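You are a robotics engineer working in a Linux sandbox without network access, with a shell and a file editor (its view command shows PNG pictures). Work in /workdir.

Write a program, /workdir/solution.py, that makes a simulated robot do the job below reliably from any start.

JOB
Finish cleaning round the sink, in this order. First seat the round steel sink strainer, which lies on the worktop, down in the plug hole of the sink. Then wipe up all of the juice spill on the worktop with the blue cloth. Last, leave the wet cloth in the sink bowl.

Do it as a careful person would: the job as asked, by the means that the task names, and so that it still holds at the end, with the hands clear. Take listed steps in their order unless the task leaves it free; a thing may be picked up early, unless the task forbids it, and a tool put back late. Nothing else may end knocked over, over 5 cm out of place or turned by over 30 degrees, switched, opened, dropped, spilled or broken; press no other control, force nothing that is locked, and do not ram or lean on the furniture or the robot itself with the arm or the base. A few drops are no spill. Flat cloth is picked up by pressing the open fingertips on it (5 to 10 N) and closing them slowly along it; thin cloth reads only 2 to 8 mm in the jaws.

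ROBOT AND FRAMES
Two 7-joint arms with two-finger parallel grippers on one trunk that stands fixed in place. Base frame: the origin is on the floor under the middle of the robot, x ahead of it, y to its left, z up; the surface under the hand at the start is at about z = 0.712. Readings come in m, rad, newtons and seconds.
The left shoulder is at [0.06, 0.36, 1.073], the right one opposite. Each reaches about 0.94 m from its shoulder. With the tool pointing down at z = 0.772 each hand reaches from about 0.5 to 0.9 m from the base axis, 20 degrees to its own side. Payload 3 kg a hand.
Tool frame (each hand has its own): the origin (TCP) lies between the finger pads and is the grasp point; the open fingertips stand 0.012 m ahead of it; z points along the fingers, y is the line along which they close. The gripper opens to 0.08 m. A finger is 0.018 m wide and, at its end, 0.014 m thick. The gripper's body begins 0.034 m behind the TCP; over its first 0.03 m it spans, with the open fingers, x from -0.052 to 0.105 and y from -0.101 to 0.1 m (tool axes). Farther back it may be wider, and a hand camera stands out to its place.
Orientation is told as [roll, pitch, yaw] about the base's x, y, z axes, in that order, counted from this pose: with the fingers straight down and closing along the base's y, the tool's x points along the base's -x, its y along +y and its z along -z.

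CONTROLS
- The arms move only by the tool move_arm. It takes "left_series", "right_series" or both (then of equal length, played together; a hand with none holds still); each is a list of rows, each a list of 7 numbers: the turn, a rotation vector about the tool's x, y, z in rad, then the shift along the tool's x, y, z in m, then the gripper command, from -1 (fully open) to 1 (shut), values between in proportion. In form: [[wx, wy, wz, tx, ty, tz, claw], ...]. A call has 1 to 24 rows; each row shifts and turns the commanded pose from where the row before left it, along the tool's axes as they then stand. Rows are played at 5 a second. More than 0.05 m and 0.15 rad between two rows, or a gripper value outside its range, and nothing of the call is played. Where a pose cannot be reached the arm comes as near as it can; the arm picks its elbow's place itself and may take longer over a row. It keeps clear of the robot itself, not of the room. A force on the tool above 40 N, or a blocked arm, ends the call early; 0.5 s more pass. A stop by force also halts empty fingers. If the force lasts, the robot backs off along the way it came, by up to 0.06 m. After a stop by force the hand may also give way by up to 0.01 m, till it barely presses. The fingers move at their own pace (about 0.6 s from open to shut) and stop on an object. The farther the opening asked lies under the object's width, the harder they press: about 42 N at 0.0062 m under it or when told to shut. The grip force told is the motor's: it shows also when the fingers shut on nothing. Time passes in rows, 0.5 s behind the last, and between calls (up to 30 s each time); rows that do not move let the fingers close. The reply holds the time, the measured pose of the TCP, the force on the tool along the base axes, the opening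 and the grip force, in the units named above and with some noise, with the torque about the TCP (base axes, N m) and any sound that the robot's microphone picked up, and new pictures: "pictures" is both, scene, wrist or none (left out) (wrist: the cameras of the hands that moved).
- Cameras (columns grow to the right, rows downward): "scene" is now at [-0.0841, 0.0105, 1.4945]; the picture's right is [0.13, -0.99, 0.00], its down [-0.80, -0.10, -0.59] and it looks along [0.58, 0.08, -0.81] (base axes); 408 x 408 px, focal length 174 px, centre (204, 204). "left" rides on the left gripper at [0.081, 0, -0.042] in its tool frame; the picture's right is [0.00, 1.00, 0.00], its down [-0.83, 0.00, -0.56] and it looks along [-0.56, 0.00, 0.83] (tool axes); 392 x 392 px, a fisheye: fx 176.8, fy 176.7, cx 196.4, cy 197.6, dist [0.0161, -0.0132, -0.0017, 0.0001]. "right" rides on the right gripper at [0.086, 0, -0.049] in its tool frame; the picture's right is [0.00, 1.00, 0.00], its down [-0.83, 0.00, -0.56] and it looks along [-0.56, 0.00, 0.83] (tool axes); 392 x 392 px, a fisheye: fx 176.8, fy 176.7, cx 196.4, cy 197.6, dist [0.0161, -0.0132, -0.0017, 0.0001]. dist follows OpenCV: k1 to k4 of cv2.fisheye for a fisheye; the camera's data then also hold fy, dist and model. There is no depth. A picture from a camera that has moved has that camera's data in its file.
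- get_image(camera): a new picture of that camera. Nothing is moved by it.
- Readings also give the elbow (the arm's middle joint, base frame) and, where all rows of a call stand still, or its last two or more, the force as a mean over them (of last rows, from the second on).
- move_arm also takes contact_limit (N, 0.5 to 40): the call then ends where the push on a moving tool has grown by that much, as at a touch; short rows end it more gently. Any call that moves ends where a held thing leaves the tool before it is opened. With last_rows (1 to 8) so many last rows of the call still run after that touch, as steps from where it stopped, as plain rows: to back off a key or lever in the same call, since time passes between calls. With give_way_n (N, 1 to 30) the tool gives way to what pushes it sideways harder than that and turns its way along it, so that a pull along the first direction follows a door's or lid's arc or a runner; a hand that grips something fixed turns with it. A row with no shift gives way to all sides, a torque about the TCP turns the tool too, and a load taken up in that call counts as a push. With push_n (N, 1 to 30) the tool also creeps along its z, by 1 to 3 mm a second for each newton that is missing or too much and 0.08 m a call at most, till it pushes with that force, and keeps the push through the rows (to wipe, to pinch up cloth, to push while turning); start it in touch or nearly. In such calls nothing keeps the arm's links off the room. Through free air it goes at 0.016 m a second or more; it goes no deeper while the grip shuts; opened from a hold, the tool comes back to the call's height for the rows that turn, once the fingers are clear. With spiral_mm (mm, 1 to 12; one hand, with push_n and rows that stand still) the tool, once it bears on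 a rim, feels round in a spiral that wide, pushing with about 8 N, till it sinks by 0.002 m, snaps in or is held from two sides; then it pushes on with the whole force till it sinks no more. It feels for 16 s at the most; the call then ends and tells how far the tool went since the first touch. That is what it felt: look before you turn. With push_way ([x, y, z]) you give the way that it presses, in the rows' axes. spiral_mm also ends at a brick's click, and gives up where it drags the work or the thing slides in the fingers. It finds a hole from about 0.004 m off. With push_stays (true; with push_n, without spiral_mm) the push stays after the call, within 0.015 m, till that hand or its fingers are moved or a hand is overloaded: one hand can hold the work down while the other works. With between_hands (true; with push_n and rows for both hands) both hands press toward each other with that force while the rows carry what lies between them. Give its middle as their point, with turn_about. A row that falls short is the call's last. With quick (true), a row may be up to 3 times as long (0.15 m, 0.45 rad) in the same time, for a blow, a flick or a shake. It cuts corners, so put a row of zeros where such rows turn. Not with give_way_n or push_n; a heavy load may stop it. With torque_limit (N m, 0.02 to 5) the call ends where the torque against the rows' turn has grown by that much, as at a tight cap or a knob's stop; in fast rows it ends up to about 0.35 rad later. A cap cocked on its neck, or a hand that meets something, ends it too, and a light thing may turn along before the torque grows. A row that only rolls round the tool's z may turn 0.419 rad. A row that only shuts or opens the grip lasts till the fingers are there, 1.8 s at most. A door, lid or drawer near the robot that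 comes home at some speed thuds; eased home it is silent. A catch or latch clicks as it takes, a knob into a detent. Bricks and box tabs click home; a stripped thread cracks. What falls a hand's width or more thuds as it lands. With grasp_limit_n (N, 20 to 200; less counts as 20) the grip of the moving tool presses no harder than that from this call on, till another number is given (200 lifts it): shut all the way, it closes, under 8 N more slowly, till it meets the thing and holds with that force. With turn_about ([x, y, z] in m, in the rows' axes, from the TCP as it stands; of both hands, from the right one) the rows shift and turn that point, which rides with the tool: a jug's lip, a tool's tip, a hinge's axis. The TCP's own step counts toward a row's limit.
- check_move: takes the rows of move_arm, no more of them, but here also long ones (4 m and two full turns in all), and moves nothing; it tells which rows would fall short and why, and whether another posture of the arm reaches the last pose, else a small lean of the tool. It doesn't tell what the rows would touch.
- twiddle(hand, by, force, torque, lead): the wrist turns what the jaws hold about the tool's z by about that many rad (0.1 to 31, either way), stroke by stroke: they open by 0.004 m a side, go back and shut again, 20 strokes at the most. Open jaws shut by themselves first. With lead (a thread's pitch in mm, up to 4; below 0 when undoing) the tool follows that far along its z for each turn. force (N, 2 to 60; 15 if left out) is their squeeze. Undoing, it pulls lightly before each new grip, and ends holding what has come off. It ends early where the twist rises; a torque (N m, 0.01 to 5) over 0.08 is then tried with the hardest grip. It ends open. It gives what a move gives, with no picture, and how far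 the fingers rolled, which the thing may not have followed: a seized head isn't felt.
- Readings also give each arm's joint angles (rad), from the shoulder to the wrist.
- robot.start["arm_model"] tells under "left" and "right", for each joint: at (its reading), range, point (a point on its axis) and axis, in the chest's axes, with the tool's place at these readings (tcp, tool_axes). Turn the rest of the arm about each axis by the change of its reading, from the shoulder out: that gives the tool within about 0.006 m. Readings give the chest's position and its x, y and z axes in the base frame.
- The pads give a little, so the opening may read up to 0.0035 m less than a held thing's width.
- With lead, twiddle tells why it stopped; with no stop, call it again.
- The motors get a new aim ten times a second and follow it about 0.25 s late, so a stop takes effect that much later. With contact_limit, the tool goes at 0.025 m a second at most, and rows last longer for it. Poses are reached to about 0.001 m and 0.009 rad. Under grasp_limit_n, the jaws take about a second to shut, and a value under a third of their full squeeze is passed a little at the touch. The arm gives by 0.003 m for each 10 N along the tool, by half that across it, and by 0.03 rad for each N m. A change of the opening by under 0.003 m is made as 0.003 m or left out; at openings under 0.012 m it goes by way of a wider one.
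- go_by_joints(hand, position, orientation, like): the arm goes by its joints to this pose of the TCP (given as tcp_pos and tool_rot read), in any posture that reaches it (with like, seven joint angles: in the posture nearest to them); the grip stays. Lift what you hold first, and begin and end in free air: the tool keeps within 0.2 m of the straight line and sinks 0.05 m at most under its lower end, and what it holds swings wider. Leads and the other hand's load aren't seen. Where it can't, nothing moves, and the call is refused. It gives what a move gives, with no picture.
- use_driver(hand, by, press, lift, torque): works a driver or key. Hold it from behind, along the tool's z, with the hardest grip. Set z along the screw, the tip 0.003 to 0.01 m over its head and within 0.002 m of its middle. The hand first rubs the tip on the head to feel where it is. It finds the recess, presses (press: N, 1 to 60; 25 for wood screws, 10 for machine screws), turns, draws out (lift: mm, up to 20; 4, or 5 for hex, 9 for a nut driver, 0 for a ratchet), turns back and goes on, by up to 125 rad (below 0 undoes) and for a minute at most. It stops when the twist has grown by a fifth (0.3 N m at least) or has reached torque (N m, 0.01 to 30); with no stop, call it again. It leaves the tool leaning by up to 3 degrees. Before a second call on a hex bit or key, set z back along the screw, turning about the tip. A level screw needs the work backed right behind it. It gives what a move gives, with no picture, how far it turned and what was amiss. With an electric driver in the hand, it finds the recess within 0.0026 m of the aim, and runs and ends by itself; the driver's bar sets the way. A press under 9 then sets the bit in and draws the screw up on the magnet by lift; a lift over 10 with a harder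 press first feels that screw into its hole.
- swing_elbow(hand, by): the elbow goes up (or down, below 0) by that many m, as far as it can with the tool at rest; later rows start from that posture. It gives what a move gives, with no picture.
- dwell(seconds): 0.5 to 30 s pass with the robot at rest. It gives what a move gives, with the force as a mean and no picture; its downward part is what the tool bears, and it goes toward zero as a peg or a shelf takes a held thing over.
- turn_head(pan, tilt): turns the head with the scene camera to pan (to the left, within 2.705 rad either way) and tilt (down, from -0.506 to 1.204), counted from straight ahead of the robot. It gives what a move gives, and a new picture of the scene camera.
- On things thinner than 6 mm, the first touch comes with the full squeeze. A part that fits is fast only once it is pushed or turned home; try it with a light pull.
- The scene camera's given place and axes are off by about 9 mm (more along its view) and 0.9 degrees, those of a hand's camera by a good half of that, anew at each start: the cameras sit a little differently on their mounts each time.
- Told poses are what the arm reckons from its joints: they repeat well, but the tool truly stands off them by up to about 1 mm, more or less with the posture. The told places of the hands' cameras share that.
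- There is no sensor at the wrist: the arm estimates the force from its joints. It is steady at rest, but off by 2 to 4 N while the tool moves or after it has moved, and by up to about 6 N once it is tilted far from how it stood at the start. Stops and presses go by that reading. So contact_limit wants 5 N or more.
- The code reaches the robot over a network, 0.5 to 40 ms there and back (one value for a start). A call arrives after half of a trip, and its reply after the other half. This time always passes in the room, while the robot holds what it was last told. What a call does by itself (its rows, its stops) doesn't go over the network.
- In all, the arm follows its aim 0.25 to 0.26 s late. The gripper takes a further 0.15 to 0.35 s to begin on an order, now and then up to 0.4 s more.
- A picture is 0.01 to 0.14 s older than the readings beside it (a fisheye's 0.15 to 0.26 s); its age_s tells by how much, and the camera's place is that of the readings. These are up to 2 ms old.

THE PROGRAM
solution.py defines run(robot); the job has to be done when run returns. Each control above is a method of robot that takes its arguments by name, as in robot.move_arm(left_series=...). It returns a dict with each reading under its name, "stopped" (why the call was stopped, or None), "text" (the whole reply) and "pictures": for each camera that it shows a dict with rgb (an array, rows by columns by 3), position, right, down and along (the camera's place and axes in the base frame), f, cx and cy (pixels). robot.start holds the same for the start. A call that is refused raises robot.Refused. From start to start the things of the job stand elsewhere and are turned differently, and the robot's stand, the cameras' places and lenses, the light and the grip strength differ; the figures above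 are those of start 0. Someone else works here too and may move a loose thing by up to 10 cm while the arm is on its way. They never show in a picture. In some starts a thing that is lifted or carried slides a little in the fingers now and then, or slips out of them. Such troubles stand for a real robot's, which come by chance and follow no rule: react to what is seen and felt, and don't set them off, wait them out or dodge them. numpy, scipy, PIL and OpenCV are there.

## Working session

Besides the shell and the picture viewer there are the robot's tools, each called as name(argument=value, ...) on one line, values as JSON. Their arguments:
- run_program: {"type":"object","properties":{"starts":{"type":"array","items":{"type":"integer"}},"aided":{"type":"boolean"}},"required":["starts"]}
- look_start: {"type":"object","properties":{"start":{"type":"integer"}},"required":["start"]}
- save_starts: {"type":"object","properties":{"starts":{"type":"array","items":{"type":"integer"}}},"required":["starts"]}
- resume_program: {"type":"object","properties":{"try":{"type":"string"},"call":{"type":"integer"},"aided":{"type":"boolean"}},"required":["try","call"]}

Start 0 reads:
t: 0.0
left_tcp_pos: [0.5149, 0.352, 1.0806]
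left_tool_rot: [0.0, 0.0, 0.002]
left_ft_force: [0.0, 0.0, 0.0]
left_torque: [0.0, 0.0, 0.0]
left_opening: 0.08
left_gripper_force: 0.1
left_joint angles: [0.014, -0.284, 0.003, 2.356, 0.002, 1.072, 0.017]
left_elbow: [0.0509, 0.3599, 1.3989]
right_tcp_pos: [0.6332, -0.142, 1.1404]
right_tool_rot: [-0.002, 0.0, -0.002]
right_ft_force: [0.0, 0.0, 0.0]
right_torque: [0.0, 0.0, 0.0]
right_opening: 0.08
right_gripper_force: 0.1
right_joint angles: [0.291, 0.166, 0.079, 1.677, -0.014, 1.299, 0.374]
right_elbow: [0.1858, -0.3159, 1.371]
chest position: [-0.0001, -0.0001, 1.073]
chest axes: [[1.0, 0.0, 0.0], [0.0, 1.0, 0.0], [0.0, 0.0, 1.0]]
head pan, tilt: [0.129, 0.942]
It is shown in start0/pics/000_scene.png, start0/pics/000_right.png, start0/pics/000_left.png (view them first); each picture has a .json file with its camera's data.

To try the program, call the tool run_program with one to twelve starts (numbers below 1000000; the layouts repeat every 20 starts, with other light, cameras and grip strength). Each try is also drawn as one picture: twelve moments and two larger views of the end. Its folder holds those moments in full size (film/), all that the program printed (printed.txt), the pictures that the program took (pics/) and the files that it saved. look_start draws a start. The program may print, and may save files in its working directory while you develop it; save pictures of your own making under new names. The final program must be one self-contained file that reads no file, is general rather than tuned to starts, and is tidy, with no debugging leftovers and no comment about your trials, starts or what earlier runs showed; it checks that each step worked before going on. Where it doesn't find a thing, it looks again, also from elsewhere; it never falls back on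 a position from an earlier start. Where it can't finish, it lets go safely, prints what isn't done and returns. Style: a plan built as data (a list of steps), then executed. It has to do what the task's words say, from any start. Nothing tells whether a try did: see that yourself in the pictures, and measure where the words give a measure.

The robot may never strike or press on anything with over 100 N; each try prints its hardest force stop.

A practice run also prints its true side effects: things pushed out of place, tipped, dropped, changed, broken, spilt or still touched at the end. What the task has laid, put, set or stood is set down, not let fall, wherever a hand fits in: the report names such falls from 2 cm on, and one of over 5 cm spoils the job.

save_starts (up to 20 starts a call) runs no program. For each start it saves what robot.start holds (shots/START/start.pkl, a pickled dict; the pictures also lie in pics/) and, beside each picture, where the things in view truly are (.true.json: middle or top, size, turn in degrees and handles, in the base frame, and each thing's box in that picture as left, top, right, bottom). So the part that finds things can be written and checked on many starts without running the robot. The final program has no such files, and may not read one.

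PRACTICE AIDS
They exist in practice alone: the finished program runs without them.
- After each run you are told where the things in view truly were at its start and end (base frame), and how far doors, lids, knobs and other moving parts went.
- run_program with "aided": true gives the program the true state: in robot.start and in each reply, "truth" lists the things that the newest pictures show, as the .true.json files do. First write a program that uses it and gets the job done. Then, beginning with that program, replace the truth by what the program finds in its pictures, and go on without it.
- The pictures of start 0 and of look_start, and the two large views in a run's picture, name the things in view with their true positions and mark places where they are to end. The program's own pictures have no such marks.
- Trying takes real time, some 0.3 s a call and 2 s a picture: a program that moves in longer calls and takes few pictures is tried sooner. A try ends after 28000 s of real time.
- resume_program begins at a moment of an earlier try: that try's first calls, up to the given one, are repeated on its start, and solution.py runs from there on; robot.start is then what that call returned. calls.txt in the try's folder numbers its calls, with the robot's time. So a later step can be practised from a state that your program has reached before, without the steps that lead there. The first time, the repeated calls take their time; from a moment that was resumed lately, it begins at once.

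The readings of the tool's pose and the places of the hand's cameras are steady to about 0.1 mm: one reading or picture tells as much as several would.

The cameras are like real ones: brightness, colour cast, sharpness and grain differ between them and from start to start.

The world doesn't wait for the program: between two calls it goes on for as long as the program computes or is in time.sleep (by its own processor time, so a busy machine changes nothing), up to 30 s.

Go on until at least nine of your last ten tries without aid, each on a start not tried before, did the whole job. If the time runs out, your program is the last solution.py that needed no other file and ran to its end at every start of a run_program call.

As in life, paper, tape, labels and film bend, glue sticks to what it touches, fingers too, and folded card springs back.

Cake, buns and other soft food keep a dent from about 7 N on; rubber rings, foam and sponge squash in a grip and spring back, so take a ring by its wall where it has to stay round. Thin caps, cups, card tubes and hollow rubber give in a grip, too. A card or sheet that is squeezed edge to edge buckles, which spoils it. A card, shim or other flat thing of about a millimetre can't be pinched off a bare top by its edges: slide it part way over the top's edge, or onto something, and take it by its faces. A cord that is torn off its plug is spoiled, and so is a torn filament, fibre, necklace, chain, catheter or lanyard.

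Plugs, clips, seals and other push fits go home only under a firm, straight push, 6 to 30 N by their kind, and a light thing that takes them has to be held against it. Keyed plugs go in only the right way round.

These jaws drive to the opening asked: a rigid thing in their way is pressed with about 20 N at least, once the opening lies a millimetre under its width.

```bash
cd /workdir; ls -laR . | head -50; cat start0/pics/*.json; nproc; free -g; python3 -c "import cv2, scipy, numpy; print(cv2.__version__, scipy.__version__, numpy.__version__)"
```

```text
.:
total 16
drwxr-xr-x  4 agent agent 4096 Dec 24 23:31 .
drwxr-xr-x 22 root  root  4096 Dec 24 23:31 ..
drwxr-xr-x  2 agent agent 4096 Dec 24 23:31 pics
drwxr-xr-x  3 agent agent 4096 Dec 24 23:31 start0

./pics:
total 8
drwxr-xr-x 2 agent agent 4096 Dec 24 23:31 .
drwxr-xr-x 4 agent agent 4096 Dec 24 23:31 ..

./start0:
total 12
drwxr-xr-x 3 agent agent 4096 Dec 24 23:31 .
drwxr-xr-x 4 agent agent 4096 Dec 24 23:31 ..
drwxr-xr-x 2 agent agent 4096 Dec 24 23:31 pics

./start0/pics:
total 660
drwxr-xr-x 2 agent agent   4096 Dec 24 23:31 .
drwxr-xr-x 3 agent agent   4096 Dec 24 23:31 ..
-rw-r--r-- 1 agent agent    271 Jan  1  1970 000_left.json
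-rw-r--r-- 1 agent agent 221835 Jan  1  1970 000_left.png
-rw-r--r-- 1 agent agent    274 Jan  1  1970 000_right.json
-rw-r--r-- 1 agent agent 195582 Jan  1  1970 000_right.png
-rw-r--r-- 1 agent agent    199 Jan  1  1970 000_scene.json
-rw-r--r-- 1 agent agent 232118 Jan  1  1970 000_scene.png
{"position": [0.4333, 0.3509, 1.123], "right": [-0.0007, 1.0, 0.0002], "down": [0.8274, 0.0005, 0.5617], "along": [0.5617, 0.0006, -0.8274], "f": 176.8, "cx": 196.4, "cy": 197.6, "fy": 176.7, "dist": [0.0161, -0.0132, -0.0017, 0.0001], "model": "fisheye", "age_s": 0.192}{"position": [0.547, -0.1428, 1.1897], "right": [0.0012, 1.0, -0.0009], "down": [0.8268, -0.0005, 0.5625], "along": [0.5625, -0.0014, -0.8268], "f": 176.8, "cx": 196.4, "cy": 197.6, "fy": 176.7, "dist": [0.0161, -0.0132, -0.0017, 0.0001], "model": "fisheye", "age_s": 0.192}{"position": [-0.0841, 0.0105, 1.4945], "right": [0.1296, -0.9916, 0.0], "down": [-0.8022, -0.1048, -0.5877], "along": [0.5828, 0.0762, -0.8091], "f": 173.8, "cx": 204.0, "cy": 204.0, "age_s": 0.068}2
               total        used        free      shared  buff/cache   available
Mem:               3           0           3           0           0           3
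Swap:              0           0           0
4.12.0 1.16.1 2.3.5
```

View /workdir/start0/pics/000_scene.png

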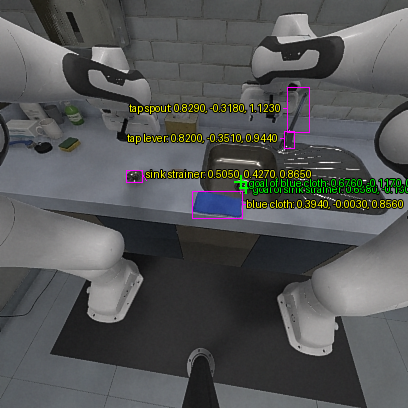

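View /workdir/start0/pics/000_right.png

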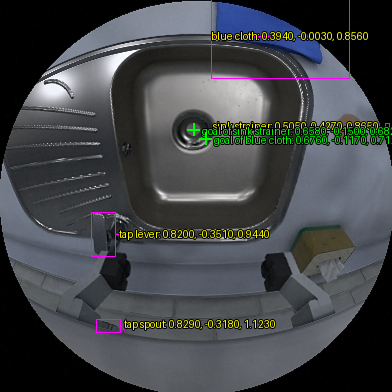

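View /workdir/start0/pics/000_left.png

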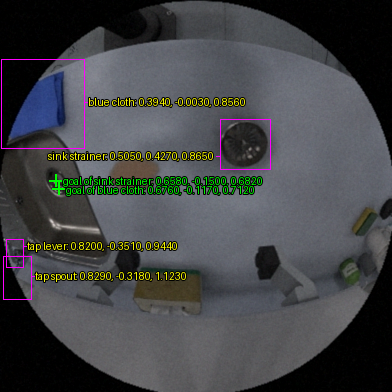

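save_starts(starts=[0,1,2,3,4,5,6,7,8,9,10,11,12,13,14,15,16,17,18,19])

```text
shots/0: start.pkl, pics/000_scene.true.json, pics/000_right.true.json, pics/000_left.true.json
shots/1: start.pkl, pics/000_scene.true.json, pics/000_right.true.json, pics/000_left.true.json
shots/2: start.pkl, pics/000_scene.true.json, pics/000_right.true.json, pics/000_left.true.json
shots/3: start.pkl, pics/000_scene.true.json, pics/000_right.true.json, pics/000_left.true.json
shots/4: start.pkl, pics/000_scene.true.json, pics/000_right.true.json, pics/000_left.true.json
shots/5: start.pkl, pics/000_scene.true.json, pics/000_right.true.json, pics/000_left.true.json
shots/6: start.pkl, pics/000_scene.true.json, pics/000_right.true.json, pics/000_left.true.json
shots/7: start.pkl, pics/000_scene.true.json, pics/000_right.true.json, pics/000_left.true.json
shots/8: start.pkl, pics/000_scene.true.json, pics/000_right.true.json, pics/000_left.true.json
shots/9: start.pkl, pics/000_scene.true.json, pics/000_right.true.json, pics/000_left.true.json
shots/10: start.pkl, pics/000_scene.true.json, pics/000_right.true.json, pics/000_left.true.json
shots/11: start.pkl, pics/000_scene.true.json, pics/000_right.true.json, pics/000_left.true.json
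shots/12: start.pkl, pics/000_scene.true.json, pics/000_right.true.json, pics/000_left.true.json
shots/13: start.pkl, pics/000_scene.true.json, pics/000_right.true.json, pics/000_left.true.json
shots/14: start.pkl, pics/000_scene.true.json, pics/000_right.true.json, pics/000_left.true.json
shots/15: start.pkl, pics/000_scene.true.json, pics/000_right.true.json, pics/000_left.true.json
shots/16: start.pkl, pics/000_scene.true.json, pics/000_right.true.json, pics/000_left.true.json
shots/17: start.pkl, pics/000_scene.true.json, pics/000_right.true.json, pics/000_left.true.json
shots/18: start.pkl, pics/000_scene.true.json, pics/000_right.true.json, pics/000_left.true.json
shots/19: start.pkl, pics/000_scene.true.json, pics/000_right.true.json, pics/000_left.true.json
```

```bash
cd /workdir; ls shots/0 shots/0/pics; cat shots/0/pics/*.true.json; python3 -c "
import pickle
d=pickle.load(open('shots/0/start.pkl','rb'))
for k,v in d.items():
    if k=='pictures':
        for c,p in v.items(): print(c,{a:(b if a!='rgb' else b.shape) for a,b in p.items()})
    else: print(k,repr(v))
"
```

```text
shots/0:
pics
start.pkl

shots/0/pics:
000_left.json
000_left.png
000_left.true.json
000_right.json
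000_right.png
000_right.true.json
000_scene.json
000_scene.png
000_scene.true.json
{"time_s": 0.0, "things": [{"name": "sink strainer", "centre": [0.505, 0.427, 0.865], "size": [0.078, 0.075, 0.031], "yaw": 92.0, "tilt": 0, "foot_top_z": [0.85, 0.881], "handles": [[0.505, 0.427, 0.877]], "box": [220, 119, 270, 169]}, {"name": "plug hole", "top": [0.658, -0.15, 0.682], "size": [0.082, 0.082], "yaw": -90.0}, {"name": "blue cloth", "centre": [0.394, -0.003, 0.856], "corners": [[0.452, 0.097, 0.863], [0.345, 0.11, 0.851], [0.339, -0.104, 0.859], [0.44, -0.107, 0.853]], "top_z": 0.873, "own_corners": [[0.345, 0.11, 0.851], [0.347, 0.092, 0.86], [0.361, 0.107, 0.857], [0.359, 0.102, 0.855]], "lies_open": 0.27, "box": [1, 59, 84, 148]}, {"name": "sink bowl", "top": [0.676, -0.117, 0.712], "size": [0.27, 0.32], "yaw": -90.0}, {"name": "tap spout", "centre": [0.829, -0.318, 1.123], "handles": [[0.755, -0.257, 1.173]], "moves": "turns", "axis": [0.0, 0.0, 1.0], "pivot": [0.88, -0.36, 0.959], "now": 0.0, "shut_open": [0.0, 100.0], "box": [3, 256, 31, 299]}, {"name": "tap lever", "centre": [0.82, -0.351, 0.944], "handles": [[0.776, -0.344, 0.938]], "moves": "turns", "axis": [0.15, 0.99, 0.0], "pivot": [0.839, -0.354, 0.932], "now": -0.0, "shut_open": [0.0, 24.0], "box": [6, 239, 23, 267]}]}{"time_s": 0.0, "things": [{"name": "sink strainer", "centre": [0.505, 0.427, 0.865], "size": [0.078, 0.075, 0.031], "yaw": 92.0, "tilt": 0, "foot_top_z": [0.85, 0.881], "handles": [[0.505, 0.427, 0.877]], "box": [385, 123, 389, 135]}, {"name": "plug hole", "top": [0.658, -0.15, 0.682], "size": [0.082, 0.082], "yaw": -90.0}, {"name": "blue cloth", "centre": [0.394, -0.003, 0.856], "corners": [[0.452, 0.097, 0.863], [0.345, 0.11, 0.851], [0.339, -0.104, 0.859], [0.44, -0.107, 0.853]], "top_z": 0.873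, "own_corners": [[0.345, 0.11, 0.851], [0.347, 0.092, 0.86], [0.361, 0.107, 0.857], [0.359, 0.102, 0.855]], "lies_open": 0.27, "box": [211, -2, 349, 78]}, {"name": "sink bowl", "top": [0.676, -0.117, 0.712], "size": [0.27, 0.32], "yaw": -90.0}, {"name": "tap spout", "centre": [0.829, -0.318, 1.123], "handles": [[0.755, -0.257, 1.173]], "moves": "turns", "axis": [0.0, 0.0, 1.0], "pivot": [0.88, -0.36, 0.959], "now": 0.0, "shut_open": [0.0, 100.0], "box": [96, 319, 120, 332]}, {"name": "tap lever", "centre": [0.82, -0.351, 0.944], "handles": [[0.776, -0.344, 0.938]], "moves": "turns", "axis": [0.15, 0.99, 0.0], "pivot": [0.839, -0.354, 0.932], "now": -0.0, "shut_open": [0.0, 24.0], "box": [91, 212, 115, 256]}]}{"time_s": 0.0, "things": [{"name": "sink strainer", "centre": [0.505, 0.427, 0.865], "size": [0.078, 0.075, 0.031], "yaw": 92.0, "tilt": 0, "foot_top_z": [0.85, 0.881], "handles": [[0.505, 0.427, 0.877]], "box": [126, 170, 142, 182]}, {"name": "plug hole", "top": [0.658, -0.15, 0.682], "size": [0.082, 0.082], "yaw": -90.0}, {"name": "blue cloth", "centre": [0.394, -0.003, 0.856], "corners": [[0.452, 0.097, 0.863], [0.345, 0.11, 0.851], [0.339, -0.104, 0.859], [0.44, -0.107, 0.853]], "top_z": 0.873, "own_corners": [[0.345, 0.11, 0.851], [0.347, 0.092, 0.86], [0.361, 0.107, 0.857], [0.359, 0.102, 0.855]], "lies_open": 0.27, "box": [192, 191, 242, 218]}, {"name": "sink bowl", "top": [0.676, -0.117, 0.712], "size": [0.27, 0.32], "yaw": -90.0}, {"name": "tap spout", "centre": [0.829, -0.318, 1.123], "handles": [[0.755, -0.257, 1.173]], "moves": "turns", "axis": [0.0, 0.0, 1.0], "pivot": [0.88, -0.36, 0.959], "now": 0.0, "shut_open": [0.0, 100.0], "box": [287, 87, 309, 132]}, {"name": "tap lever", "centre": [0.82, -0.351, 0.944], "handles": [[0.776, -0.344, 0.938]], "moves":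 "turns", "axis": [0.15, 0.99, 0.0], "pivot": [0.839, -0.354, 0.932], "now": -0.0, "shut_open": [0.0, 24.0], "box": [284, 131, 294, 148]}]}stopped None
text 't: 0.0\nleft_tcp_pos: [0.5149, 0.352, 1.0806]\nleft_tool_rot: [0.0, 0.0, 0.002]\nleft_ft_force: [0.0, 0.0, 0.0]\nleft_torque: [0.0, 0.0, 0.0]\nleft_opening: 0.08\nleft_gripper_force: 0.1\nleft_joint angles: [0.014, -0.284, 0.003, 2.356, 0.002, 1.072, 0.017]\nleft_elbow: [0.0509, 0.3599, 1.3989]\nright_tcp_pos: [0.6332, -0.142, 1.1404]\nright_tool_rot: [-0.002, 0.0, -0.002]\nright_ft_force: [0.0, 0.0, 0.0]\nright_torque: [0.0, 0.0, 0.0]\nright_opening: 0.08\nright_gripper_force: 0.1\nright_joint angles: [0.291, 0.166, 0.079, 1.677, -0.014, 1.299, 0.374]\nright_elbow: [0.1858, -0.3159, 1.371]\nchest position: [-0.0001, -0.0001, 1.073]\nchest axes: [[1.0, 0.0, 0.0], [0.0, 1.0, 0.0], [0.0, 0.0, 1.0]]\nhead pan, tilt: [0.129, 0.942]'
t 0.0
left_tcp_pos [0.5149, 0.352, 1.0806]
left_tool_rot [0.0, 0.0, 0.002]
left_ft_force [0.0, 0.0, 0.0]
left_torque [0.0, 0.0, 0.0]
left_opening 0.08
left_gripper_force 0.1
left_joint angles [0.014, -0.284, 0.003, 2.356, 0.002, 1.072, 0.017]
left_elbow [0.0509, 0.3599, 1.3989]
right_tcp_pos [0.6332, -0.142, 1.1404]
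right_tool_rot [-0.002, 0.0, -0.002]
right_ft_force [0.0, 0.0, 0.0]
right_torque [0.0, 0.0, 0.0]
right_opening 0.08
right_gripper_force 0.1
right_joint angles [0.291, 0.166, 0.079, 1.677, -0.014, 1.299, 0.374]
right_elbow [0.1858, -0.3159, 1.371]
chest position [-0.0001, -0.0001, 1.073]
chest axes [[1.0, 0.0, 0.0], [0.0, 1.0, 0.0], [0.0, 0.0, 1.0]]
head pan, tilt [0.129, 0.942]
scene {'position': array([-0.0841,  0.0105,  1.4945]), 'right': array([ 0.1296, -0.9916,  0.    ]), 'down': array([-0.8022, -0.1048, -0.5877]), 'along': array([ 0.5828,  0.0762, -0.8091]), 'f': 173.8, 'cx': 204.0, 'cy': 204.0, 'age_s': 0.068, 'rgb': (408, 408, 3)}
right {'position': array([ 0.547 , -0.1428,  1.1897]), 'right': array([ 1.2e-03,  1.0e+00, -9.0e-04]), 'down': array([ 8.268e-01, -5.000e-04,  5.625e-01]), 'along': array([ 0.5625, -0.0014, -0.8268]), 'f': 176.8, 'cx': 196.4, 'cy': 197.6, 'fy': 176.7, 'dist': array([ 0.0161, -0.0132, -0.0017,  0.0001]), 'model': 'fisheye', 'age_s': 0.192, 'rgb': (392, 392, 3)}
left {'position': array([0.4333, 0.3509, 1.123 ]), 'right': array([-7.e-04,  1.e+00,  2.e-04]), 'down': array([8.274e-01, 5.000e-04, 5.617e-01]), 'along': array([ 5.617e-01,  6.000e-04, -8.274e-01]), 'f': 176.8, 'cx': 196.4, 'cy': 197.6, 'fy': 176.7, 'dist': array([ 0.0161, -0.0132, -0.0017,  0.0001]), 'model': 'fisheye', 'age_s': 0.192, 'rgb': (392, 392, 3)}
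arm_model {'left': {'at': [0.01396, -0.28431, 0.00332, 2.35567, 0.00122, 1.07093, 0.01745], 'range': [[-2.86234, 2.86234], [-1.72788, 1.72788], [-2.86234, 2.86234], [0.10472, 3.03687], [-2.86234, 2.86234], [-0.57596, 3.12414], [-3.64774, 2.07694]], 'point': [[0.06, 0.36, 0.0], [0.06, 0.36, 0.0], [-0.0286, 0.3612, 0.3033], [0.0506, 0.3599, 0.3265], [0.427, 0.3535, 0.2145], [0.427, 0.3535, 0.2145], [0.5149, 0.352, 0.1075]], 'axis': [[0.0, 0.0, -1.0], [0.014, 0.9999, 0.0], [0.2804, -0.0039, -0.9599], [0.0172, 0.9999, 0.0009], [-0.8772, 0.0147, 0.4799], [0.0166, 0.9999, -0.0001], [0.0008, 0.0001, 1.0]], 'slides': [False, False, False, False, False, False, False], 'tcp': [0.5148, 0.352, 0.0075], 'tool_axes': [[-1.0, -0.0009, 0.0008], [-0.0009, 1.0, -0.0001], [-0.0008, -0.0001, -1.0]]}, 'right': {'at': [0.29147, 0.16528, 0.07837, 1.67779, -0.01449, 1.2994, 0.37367], 'range': [[-2.86234, 2.86234], [-1.72788, 1.72788], [-2.86234, 2.86234], [0.10472, 3.03687], [-2.86234, 2.86234], [-0.57596, 3.12414], [-3.64774, 2.07694]], 'point': [[0.06, -0.36, 0.0], [0.06, -0.36, 0.0], [0.1098, -0.3451, 0.3117], [0.1856, -0.3156, 0.2982], [0.5512, -0.1739, 0.2745], [0.5512, -0.1739, 0.2745], [0.6332, -0.142, 0.1675]], 'axis': [[0.0, 0.0, 1.0], [-0.2873, 0.9578, 0.0], [0.1576, 0.0473, 0.9864], [-0.3605, 0.9327, 0.0129], [0.8973, 0.3505, -0.2685], [-0.3641, 0.9314, -0.001], [0.0, -0.0011, -1.0]], 'slides': [False, False, False, False, False, False, False], 'tcp': [0.6332, -0.1421, 0.0675], 'tool_axes': [[-1.0, 0.0011, 0.0], [0.0011, 1.0, -0.0011], [0.0, -0.0011, -1.0]]}}
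```

```bash
cd /workdir; mkdir -p v; python3 -c "
import cv2, numpy as np
for c in ['scene','left','right']:
  for h in range(2):
    ims=[cv2.imread(f'shots/{i}/pics/000_{c}.png') for i in range(h*10,h*10+10)]
    for i,im in enumerate(ims): cv2.putText(im,str(i+h*10),(5,20),0,0.7,(0,255,255),2)
    ims+= [ims[0]*0]*2
    cv2.imwrite(f'v/{c}{h}.png',np.vstack([np.hstack(ims[r*4:r*4+4]) for r in range(3)]))
"
```

```text
(no output)
```

View /workdir/v/scene0.png

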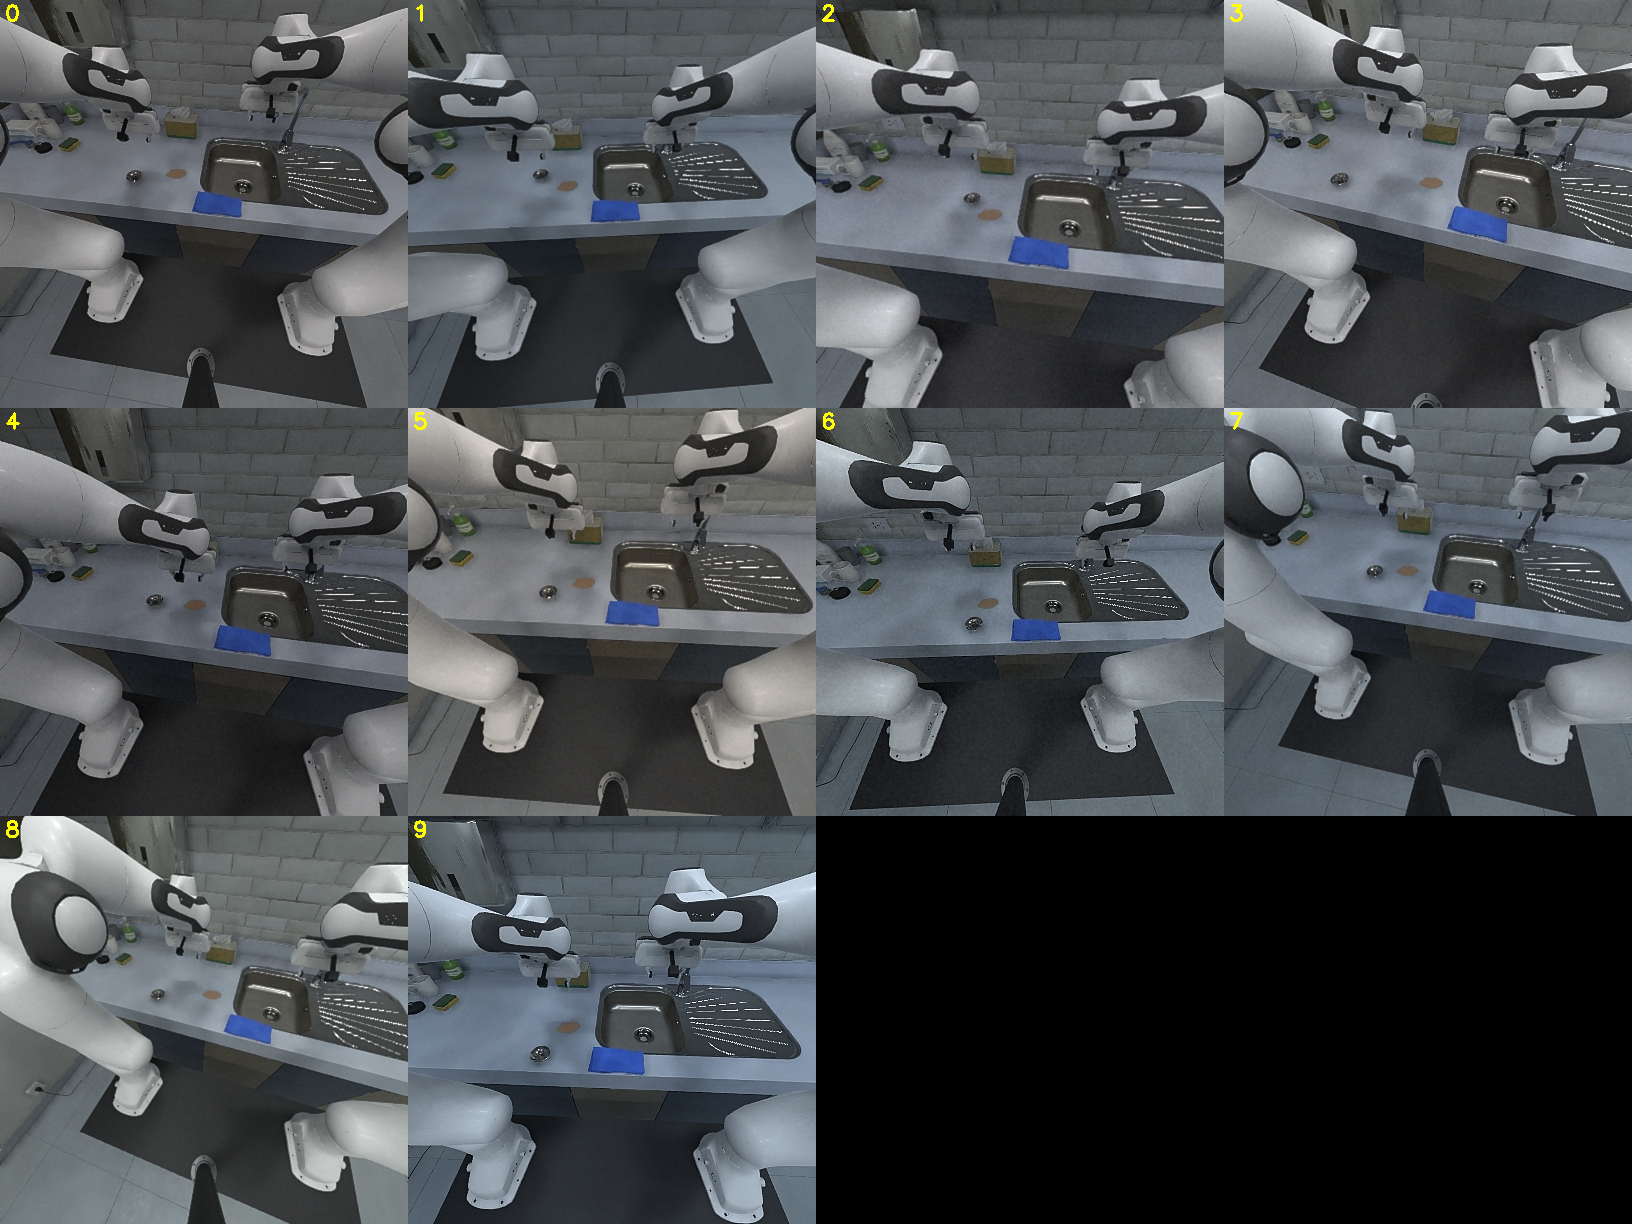

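View /workdir/v/scene1.png

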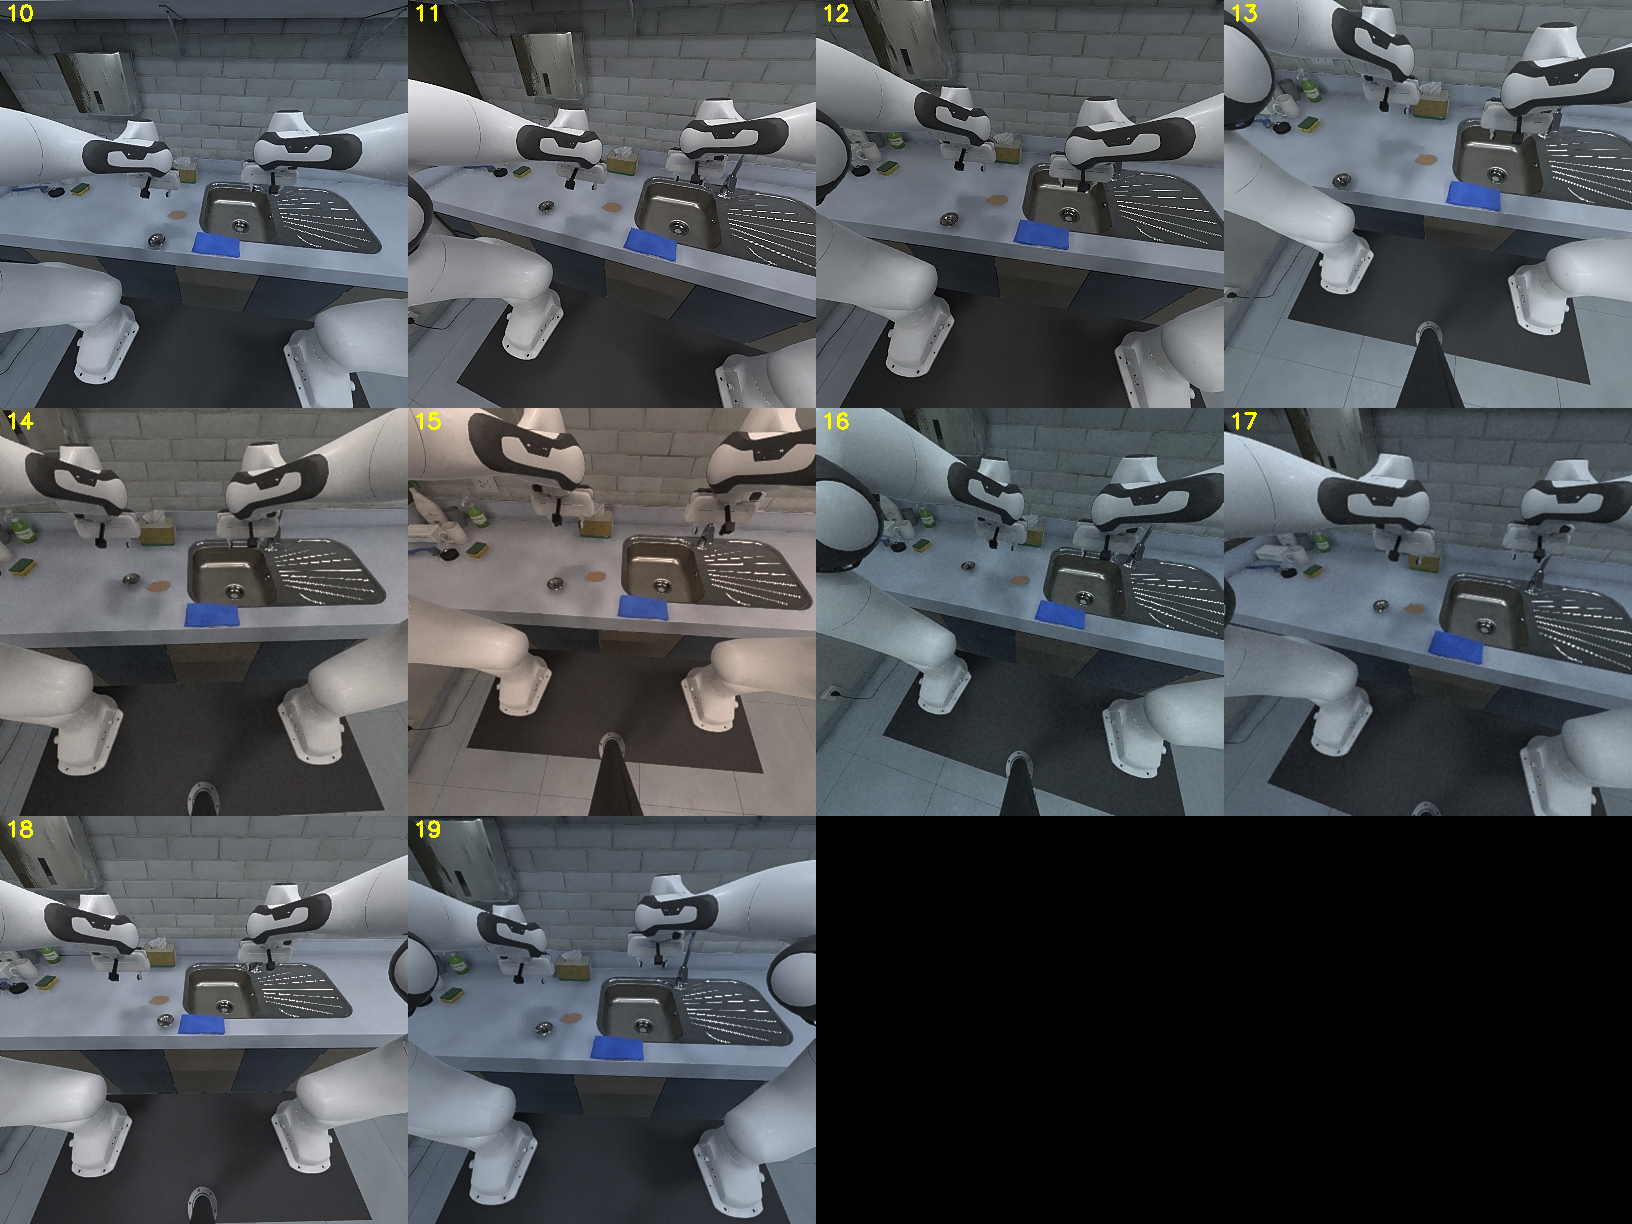

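```bash
cd /workdir; python3 -c "
import json,pickle
for i in range(20):
    T={}
    for c in ['scene','left','right']:
        for t in json.load(open(f'shots/{i}/pics/000_{c}.true.json'))['things']: T[t['name']]=t
    d=pickle.load(open(f'shots/{i}/start.pkl','rb'))
    print(i,'L',d['left_tcp_pos'],'R',d['right_tcp_pos'],d['head pan, tilt'], d['chest position'])
    for n,t in T.items():
        print('   ',n,{k:v for k,v in t.items() if k not in ('name','box','own_corners','moves','axis','now','shut_open','tilt','handles') or (k=='handles' and n=='tap spout')})
" | sed "s/[',]//g" | head -75
```

```text
0 L [0.5149 0.352 1.0806] R [0.6332 -0.142 1.1404] [0.129 0.942] [-0.0001 -0.0001 1.073]
    sink strainer {centre: [0.505 0.427 0.865] size: [0.078 0.075 0.031] yaw: 92.0 foot_top_z: [0.85 0.881]}
    plug hole {top: [0.658 -0.15 0.682] size: [0.082 0.082] yaw: -90.0}
    blue cloth {centre: [0.394 -0.003 0.856] corners: [[0.452 0.097 0.863] [0.345 0.11 0.851] [0.339 -0.104 0.859] [0.44 -0.107 0.853]] top_z: 0.873 lies_open: 0.27}
    sink bowl {top: [0.676 -0.117 0.712] size: [0.27 0.32] yaw: -90.0}
    tap spout {centre: [0.829 -0.318 1.123] handles: [[0.755 -0.257 1.173]] pivot: [0.88 -0.36 0.959]}
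    tap lever {centre: [0.82 -0.351 0.944] pivot: [0.839 -0.354 0.932]}
1 L [0.4553 0.2539 1.1167] R [0.5454 -0.2709 1.069] [-0.058 0.904] [0.0001 0.0001 1.073]
    sink strainer {centre: [0.645 0.323 0.865] size: [0.078 0.075 0.031] yaw: 83.0 foot_top_z: [0.85 0.881]}
    plug hole {top: [0.658 -0.2 0.682] size: [0.082 0.082] yaw: -90.0}
    blue cloth {centre: [0.394 -0.053 0.856] corners: [[0.452 0.047 0.863] [0.345 0.06 0.851] [0.339 -0.155 0.859] [0.44 -0.157 0.853]] top_z: 0.873 lies_open: 0.27}
    sink bowl {top: [0.675 -0.167 0.712] size: [0.27 0.32] yaw: -90.0}
    tap spout {centre: [0.829 -0.368 1.123] handles: [[0.755 -0.307 1.173]] pivot: [0.88 -0.41 0.959]}
    tap lever {centre: [0.82 -0.401 0.944] pivot: [0.839 -0.404 0.932]}
2 L [0.528 0.288 1.1665] R [0.5773 -0.2225 1.1071] [0.127 0.733] [0.0 -0.0003 1.0729]
    sink strainer {centre: [0.648 0.333 0.865] size: [0.078 0.075 0.031] yaw: -109.0 foot_top_z: [0.85 0.881]}
    plug hole {top: [0.658 -0.15 0.682] size: [0.082 0.082] yaw: -90.0}
    blue cloth {centre: [0.394 -0.003 0.856] corners: [[0.452 0.097 0.863] [0.345 0.11 0.851] [0.339 -0.105 0.859] [0.44 -0.107 0.853]] top_z: 0.873 lies_open: 0.27}
    sink bowl {top: [0.675 -0.117 0.712] size: [0.27 0.32] yaw: -90.0}
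    tap spout {centre: [0.829 -0.318 1.123] handles: [[0.755 -0.257 1.173]] pivot: [0.88 -0.36 0.959]}
    tap lever {centre: [0.82 -0.351 0.944] pivot: [0.839 -0.354 0.932]}
3 L [0.5159 0.2913 1.1166] R [0.5264 -0.1025 1.105] [0.267 0.873] [-0.0001 -0.0 1.073]
    sink strainer {centre: [0.464 0.576 0.865] size: [0.078 0.075 0.031] yaw: 86.0 foot_top_z: [0.85 0.881]}
    plug hole {top: [0.658 -0.2 0.682] size: [0.082 0.082] yaw: -90.0}
    blue cloth {centre: [0.394 -0.053 0.856] corners: [[0.452 0.047 0.863] [0.345 0.06 0.851] [0.339 -0.155 0.859] [0.44 -0.157 0.853]] top_z: 0.873 lies_open: 0.27}
    sink bowl {top: [0.675 -0.167 0.712] size: [0.27 0.32] yaw: -90.0}
    tap spout {centre: [0.829 -0.368 1.123] handles: [[0.755 -0.307 1.173]] pivot: [0.88 -0.41 0.959]}
    tap lever {centre: [0.82 -0.401 0.944] pivot: [0.839 -0.404 0.932]}
4 L [0.497 0.1818 1.0668] R [0.5545 -0.2113 1.1006] [0.154 0.817] [-0.0002 -0.0 1.073]
    sink strainer {centre: [0.552 0.369 0.865] size: [0.078 0.075 0.031] yaw: -153.0 foot_top_z: [0.85 0.881]}
    plug hole {top: [0.658 -0.2 0.682] size: [0.082 0.082] yaw: -90.0}
    blue cloth {centre: [0.394 -0.053 0.856] corners: [[0.452 0.047 0.863] [0.345 0.06 0.851] [0.339 -0.155 0.859] [0.44 -0.157 0.853]] top_z: 0.873 lies_open: 0.27}
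    sink bowl {top: [0.675 -0.167 0.712] size: [0.27 0.32] yaw: -90.0}
    tap spout {centre: [0.829 -0.368 1.123] handles: [[0.755 -0.307 1.173]] pivot: [0.88 -0.41 0.959]}
    tap lever {centre: [0.82 -0.401 0.944] pivot: [0.839 -0.404 0.932]}
5 L [0.5934 0.2455 1.0795] R [0.6092 -0.2261 1.1341] [0.059 0.925] [0.0001 0.0001 1.0731]
    sink strainer {centre: [0.485 0.324 0.865] size: [0.078 0.075 0.031] yaw: -124.0 foot_top_z: [0.85 0.881]}
    plug hole {top: [0.658 -0.2 0.682] size: [0.082 0.082] yaw: -90.0}
    blue cloth {centre: [0.394 -0.053 0.856] corners: [[0.452 0.047 0.863] [0.345 0.06 0.851] [0.339 -0.155 0.859] [0.44 -0.157 0.853]] top_z: 0.873 lies_open: 0.27}
    sink bowl {top: [0.675 -0.167 0.712] size: [0.27 0.32] yaw: -90.0}
    tap spout {centre: [0.829 -0.368 1.123] handles: [[0.755 -0.307 1.173]] pivot: [0.88 -0.41 0.959]}
    tap lever {centre: [0.82 -0.401 0.944] pivot: [0.839 -0.404 0.932]}
    tissue {centre: [0.942 0.221 0.955] corners: [[0.968 0.272 0.985] [0.916 0.289 0.929] [0.934 0.166 1.025] [0.941 0.165 0.997]] top_z: 1.025 lies_open: 0.24}
    tissue box lid {centre: [0.942 0.218 0.954] size: [0.187 0.115 0.006] yaw: -91.0 foot_top_z: [0.951 0.957]}
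    tissue box {centre: [0.942 0.218 0.903] size: [0.194 0.122 0.107] yaw: -91.0 foot_top_z: [0.85 0.957]}
6 L [0.5262 0.1902 1.1617] R [0.5295 -0.3582 1.0765] [-0.031 0.881] [-0.0001 -0.0 1.073]
    sink strainer {centre: [0.378 0.178 0.865] size: [0.078 0.075 0.031] yaw: 116.0 foot_top_z: [0.85 0.881]}
    plug hole {top: [0.608 -0.25 0.682] size: [0.082 0.082] yaw: -90.0}
    blue cloth {centre: [0.344 -0.103 0.856] corners: [[0.402 -0.003 0.863] [0.295 0.01 0.851] [0.289 -0.204 0.859] [0.39 -0.207 0.853]] top_z: 0.873 lies_open: 0.27}
    sink bowl {top: [0.626 -0.217 0.712] size: [0.27 0.32] yaw: -90.0}
    tap spout {centre: [0.779 -0.418 1.123] handles: [[0.705 -0.357 1.173]] pivot: [0.83 -0.46 0.959]}
    tap lever {centre: [0.77 -0.451 0.944] pivot: [0.789 -0.454 0.932]}
    tissue {centre: [0.892 0.171 0.955] corners: [[0.918 0.223 0.985] [0.866 0.239 0.929] [0.884 0.116 1.025] [0.891 0.115 0.997]] top_z: 1.025 lies_open: 0.24}
    tissue box lid {centre: [0.892 0.168 0.954] size: [0.187 0.115 0.006] yaw: -90.0 foot_top_z: [0.951 0.957]}
7 L [0.622 0.2774 1.1024] R [0.6052 -0.241 1.1528] [0.171 0.96] [-0.0 0.0001 1.073]
    sink strainer {centre: [0.52 0.378 0.865] size: [0.078 0.075 0.031] yaw: 8.0 foot_top_z: [0.85 0.881]}
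    plug hole {top: [0.658 -0.15 0.682] size: [0.082 0.082] yaw: -90.0}
    blue cloth {centre: [0.394 -0.003 0.856] corners: [[0.452 0.097 0.863] [0.345 0.11 0.851] [0.339 -0.105 0.859] [0.44 -0.107 0.853]] top_z: 0.873 lies_open: 0.27}
    sink bowl {top: [0.675 -0.117 0.712] size: [0.27 0.32] yaw: -90.0}
    tap spout {centre: [0.829 -0.318 1.123] handles: [[0.755 -0.257 1.173]] pivot: [0.88 -0.36 0.959]}
    tap lever {centre: [0.82 -0.351 0.944] pivot: [0.839 -0.354 0.932]}
    tissue {centre: [0.942 0.271 0.955] corners: [[0.968 0.322 0.985] [0.916 0.339 0.929] [0.934 0.216 1.025] [0.941 0.215 0.997]] top_z: 1.025 lies_open: 0.24}
    tissue box lid {centre: [0.942 0.268 0.954] size: [0.187 0.115 0.006] yaw: -91.0 foot_top_z: [0.951 0.957]}
    tissue box {centre: [0.942 0.268 0.903] size: [0.194 0.122 0.107] yaw: -91.0 foot_top_z: [0.85 0.957]}
8 L [0.5673 0.302 1.0774] R [0.4763 -0.206 1.1434] [0.3 0.925] [0.0 0.0001 1.073]
    sink strainer {centre: [0.463 0.462 0.865] size: [0.078 0.075 0.031] yaw: -16.0 foot_top_z: [0.85 0.881]}
    plug hole {top: [0.658 -0.2 0.682] size: [0.082 0.082] yaw: -90.0}
    blue cloth {centre: [0.394 -0.053 0.856] corners: [[0.452 0.047 0.863] [0.345 0.06 0.851] [0.339 -0.155 0.859] [0.44 -0.157 0.853]] top_z: 0.873 lies_open: 0.27}
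    sink bowl {top: [0.675 -0.167 0.712] size: [0.27 0.32] yaw: -90.0}
    tap spout {centre: [0.829 -0.368 1.123] handles: [[0.755 -0.307 1.173]] pivot: [0.88 -0.41 0.959]}
    tissue {centre: [0.942 0.221 0.955] corners: [[0.968 0.272 0.985] [0.916 0.289 0.929] [0.934 0.166 1.025] [0.941 0.165 0.997]] top_z: 1.025 lies_open: 0.24}
    tissue box lid {centre: [0.942 0.218 0.954] size: [0.187 0.115 0.006] yaw: -91.0 foot_top_z: [0.951 0.957]}
    tissue box {centre: [0.942 0.218 0.903] size: [0.194 0.122 0.107] yaw: -91.0 foot_top_z: [0.85 0.957]}
    tap lever {centre: [0.82 -0.401 0.944] pivot: [0.839 -0.404 0.932]}
9 L [0.5055 0.2378 1.107] R [0.4932 -0.1513 1.1648] [0.054 0.782] [-0.0001 -0.0001 1.0729]Exception ignored on flushing sys.stdout:
BrokenPipeError: [Errno 32] Broken pipe
```

```bash
cd /workdir; python3 -c "
import json,pickle
for i in range(20):
    T={}
    for c in ['scene','left','right']:
        for t in json.load(open(f'shots/{i}/pics/000_{c}.true.json'))['things']: T[t['name']]=t
    d=pickle.load(open(f'shots/{i}/start.pkl','rb'))
    p=d['pictures']
    print(i,'L',d['left_tcp_pos'],'R',d['right_tcp_pos'],'S',T['sink strainer']['centre'][:2],T['sink strainer']['yaw'],'H',T['plug hole']['top'][:2],'C',T['blue cloth']['centre'][:2],p['scene']['f'],p['scene']['position'],p['left']['f'],p['left']['rgb'].shape[0],p['right']['f'], 'dist' in p['scene'], 'dist' in p['left'])
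" | sed "s/[',]//g"
```

```text
0 L [0.5149 0.352 1.0806] R [0.6332 -0.142 1.1404] S [0.505 0.427] 92.0 H [0.658 -0.15] C [0.394 -0.003] 173.8 [-0.0841  0.0105  1.4945] 176.8 392 176.8 False True
1 L [0.4553 0.2539 1.1167] R [0.5454 -0.2709 1.069] S [0.645 0.323] 83.0 H [0.658 -0.2] C [0.394 -0.053] 177.3 [-0.0809 -0.0048  1.4977] 176.8 392 176.8 False True
2 L [0.528 0.288 1.1665] R [0.5773 -0.2225 1.1071] S [0.648 0.333] -109.0 H [0.658 -0.15] C [0.394 -0.003] 207.6 [-0.0716  0.0118  1.5127] 176.8 392 176.8 False True
3 L [0.5159 0.2913 1.1166] R [0.5264 -0.1025 1.105] S [0.464 0.576] 86.0 H [0.658 -0.2] C [0.394 -0.053] 205.4 [-0.0818  0.0225  1.5003] 176.8 392 176.8 False True
4 L [0.497 0.1818 1.0668] R [0.5545 -0.2113 1.1006] S [0.552 0.369] -153.0 H [0.658 -0.2] C [0.394 -0.053] 196.5 [-0.0764  0.0136  1.5052] 176.8 392 176.8 False True
5 L [0.5934 0.2455 1.0795] R [0.6092 -0.2261 1.1341] S [0.485 0.324] -124.0 H [0.658 -0.2] C [0.394 -0.053] 189.7 [-0.0822  0.0049  1.496 ] 176.8 392 176.8 False True
6 L [0.5262 0.1902 1.1617] R [0.5295 -0.3582 1.0765] S [0.378 0.178] 116.0 H [0.608 -0.25] C [0.344 -0.103] 168.1 [-0.0794 -0.0027  1.4996] 176.8 392 176.8 False True
7 L [0.622 0.2774 1.1024] R [0.6052 -0.241 1.1528] S [0.52 0.378] 8.0 H [0.658 -0.15] C [0.394 -0.003] 182.9 [-0.0857  0.0136  1.4932] 176.8 392 176.8 False True
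8 L [0.5673 0.302 1.0774] R [0.4763 -0.206 1.1434] S [0.463 0.462] -16.0 H [0.658 -0.2] C [0.394 -0.053] 158.0 [-0.0859  0.0242  1.4959] 176.8 392 176.8 False True
9 L [0.5055 0.2378 1.107] R [0.4932 -0.1513 1.1648] S [0.354 0.307] 174.0 H [0.608 -0.15] C [0.344 -0.003] 192.8 [-0.0735  0.0049  1.5084] 176.8 392 176.8 False True
10 L [0.454 0.2637 1.0915] R [0.4946 -0.1736 1.1216] S [0.375 0.278] -23.0 H [0.658 -0.15] C [0.394 -0.003] 167.9 [-0.0706  0.0107  1.5145] 176.8 392 176.8 False True
11 L [0.4382 0.3074 1.0759] R [0.5651 -0.0945 1.0956] S [0.459 0.553] -33.0 H [0.658 -0.15] C [0.394 -0.003] 175.8 [-0.0764  0.0268  1.5101] 176.8 392 176.8 False True
12 L [0.5263 0.3071 1.061] R [0.4752 -0.0979 1.0659] S [0.399 0.396] 139.0 H [0.658 -0.15] C [0.394 -0.003] 190.7 [-0.0756  0.0141  1.5066] 176.8 392 176.8 False True
13 L [0.5579 0.2599 1.0631] R [0.4561 -0.167 1.0695] S [0.32 0.46] -94.0 H [0.608 -0.25] C [0.344 -0.103] 182.0 [-0.0903  0.0127  1.4883] 176.8 392 176.8 False True
14 L [0.5624 0.2959 1.0738] R [0.5429 -0.1682 1.0801] S [0.599 0.304] 29.0 H [0.658 -0.2] C [0.394 -0.053] 197.1 [-0.0826 -0.0024  1.4956] 176.8 392 176.8 False True
15 L [0.513 0.2102 1.1258] R [0.4876 -0.2874 1.1377] S [0.442 0.309] 78.0 H [0.608 -0.25] C [0.344 -0.103] 171.0 [-0.0871  0.0061  1.4907] 176.8 392 176.8 False True
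16 L [0.5299 0.2472 1.0663] R [0.5217 -0.129 1.0936] S [0.591 0.481] 99.0 H [0.658 -0.2] C [0.394 -0.053] 170.3 [-0.0861  0.0199  1.4942] 176.8 392 176.8 False True
17 L [0.464 0.2308 1.1581] R [0.602 -0.1972 1.1469] S [0.482 0.388] -14.0 H [0.608 -0.15] C [0.344 -0.003] 182.0 [-0.0786  0.0217  1.5045] 176.8 392 176.8 False True
18 L [0.5205 0.3 1.0732] R [0.5619 -0.2478 1.0875] S [0.459 0.17] 36.0 H [0.708 -0.15] C [0.444 -0.003] 173.5 [-0.078  -0.0026  1.5014] 176.8 392 176.8 False True
19 L [0.5764 0.3586 1.0603] R [0.6046 -0.1306 1.1311] S [0.483 0.331] -114.0 H [0.658 -0.15] C [0.394 -0.003] 193.1 [-0.0744  0.0032  1.507 ] 176.8 392 176.8 False True
```

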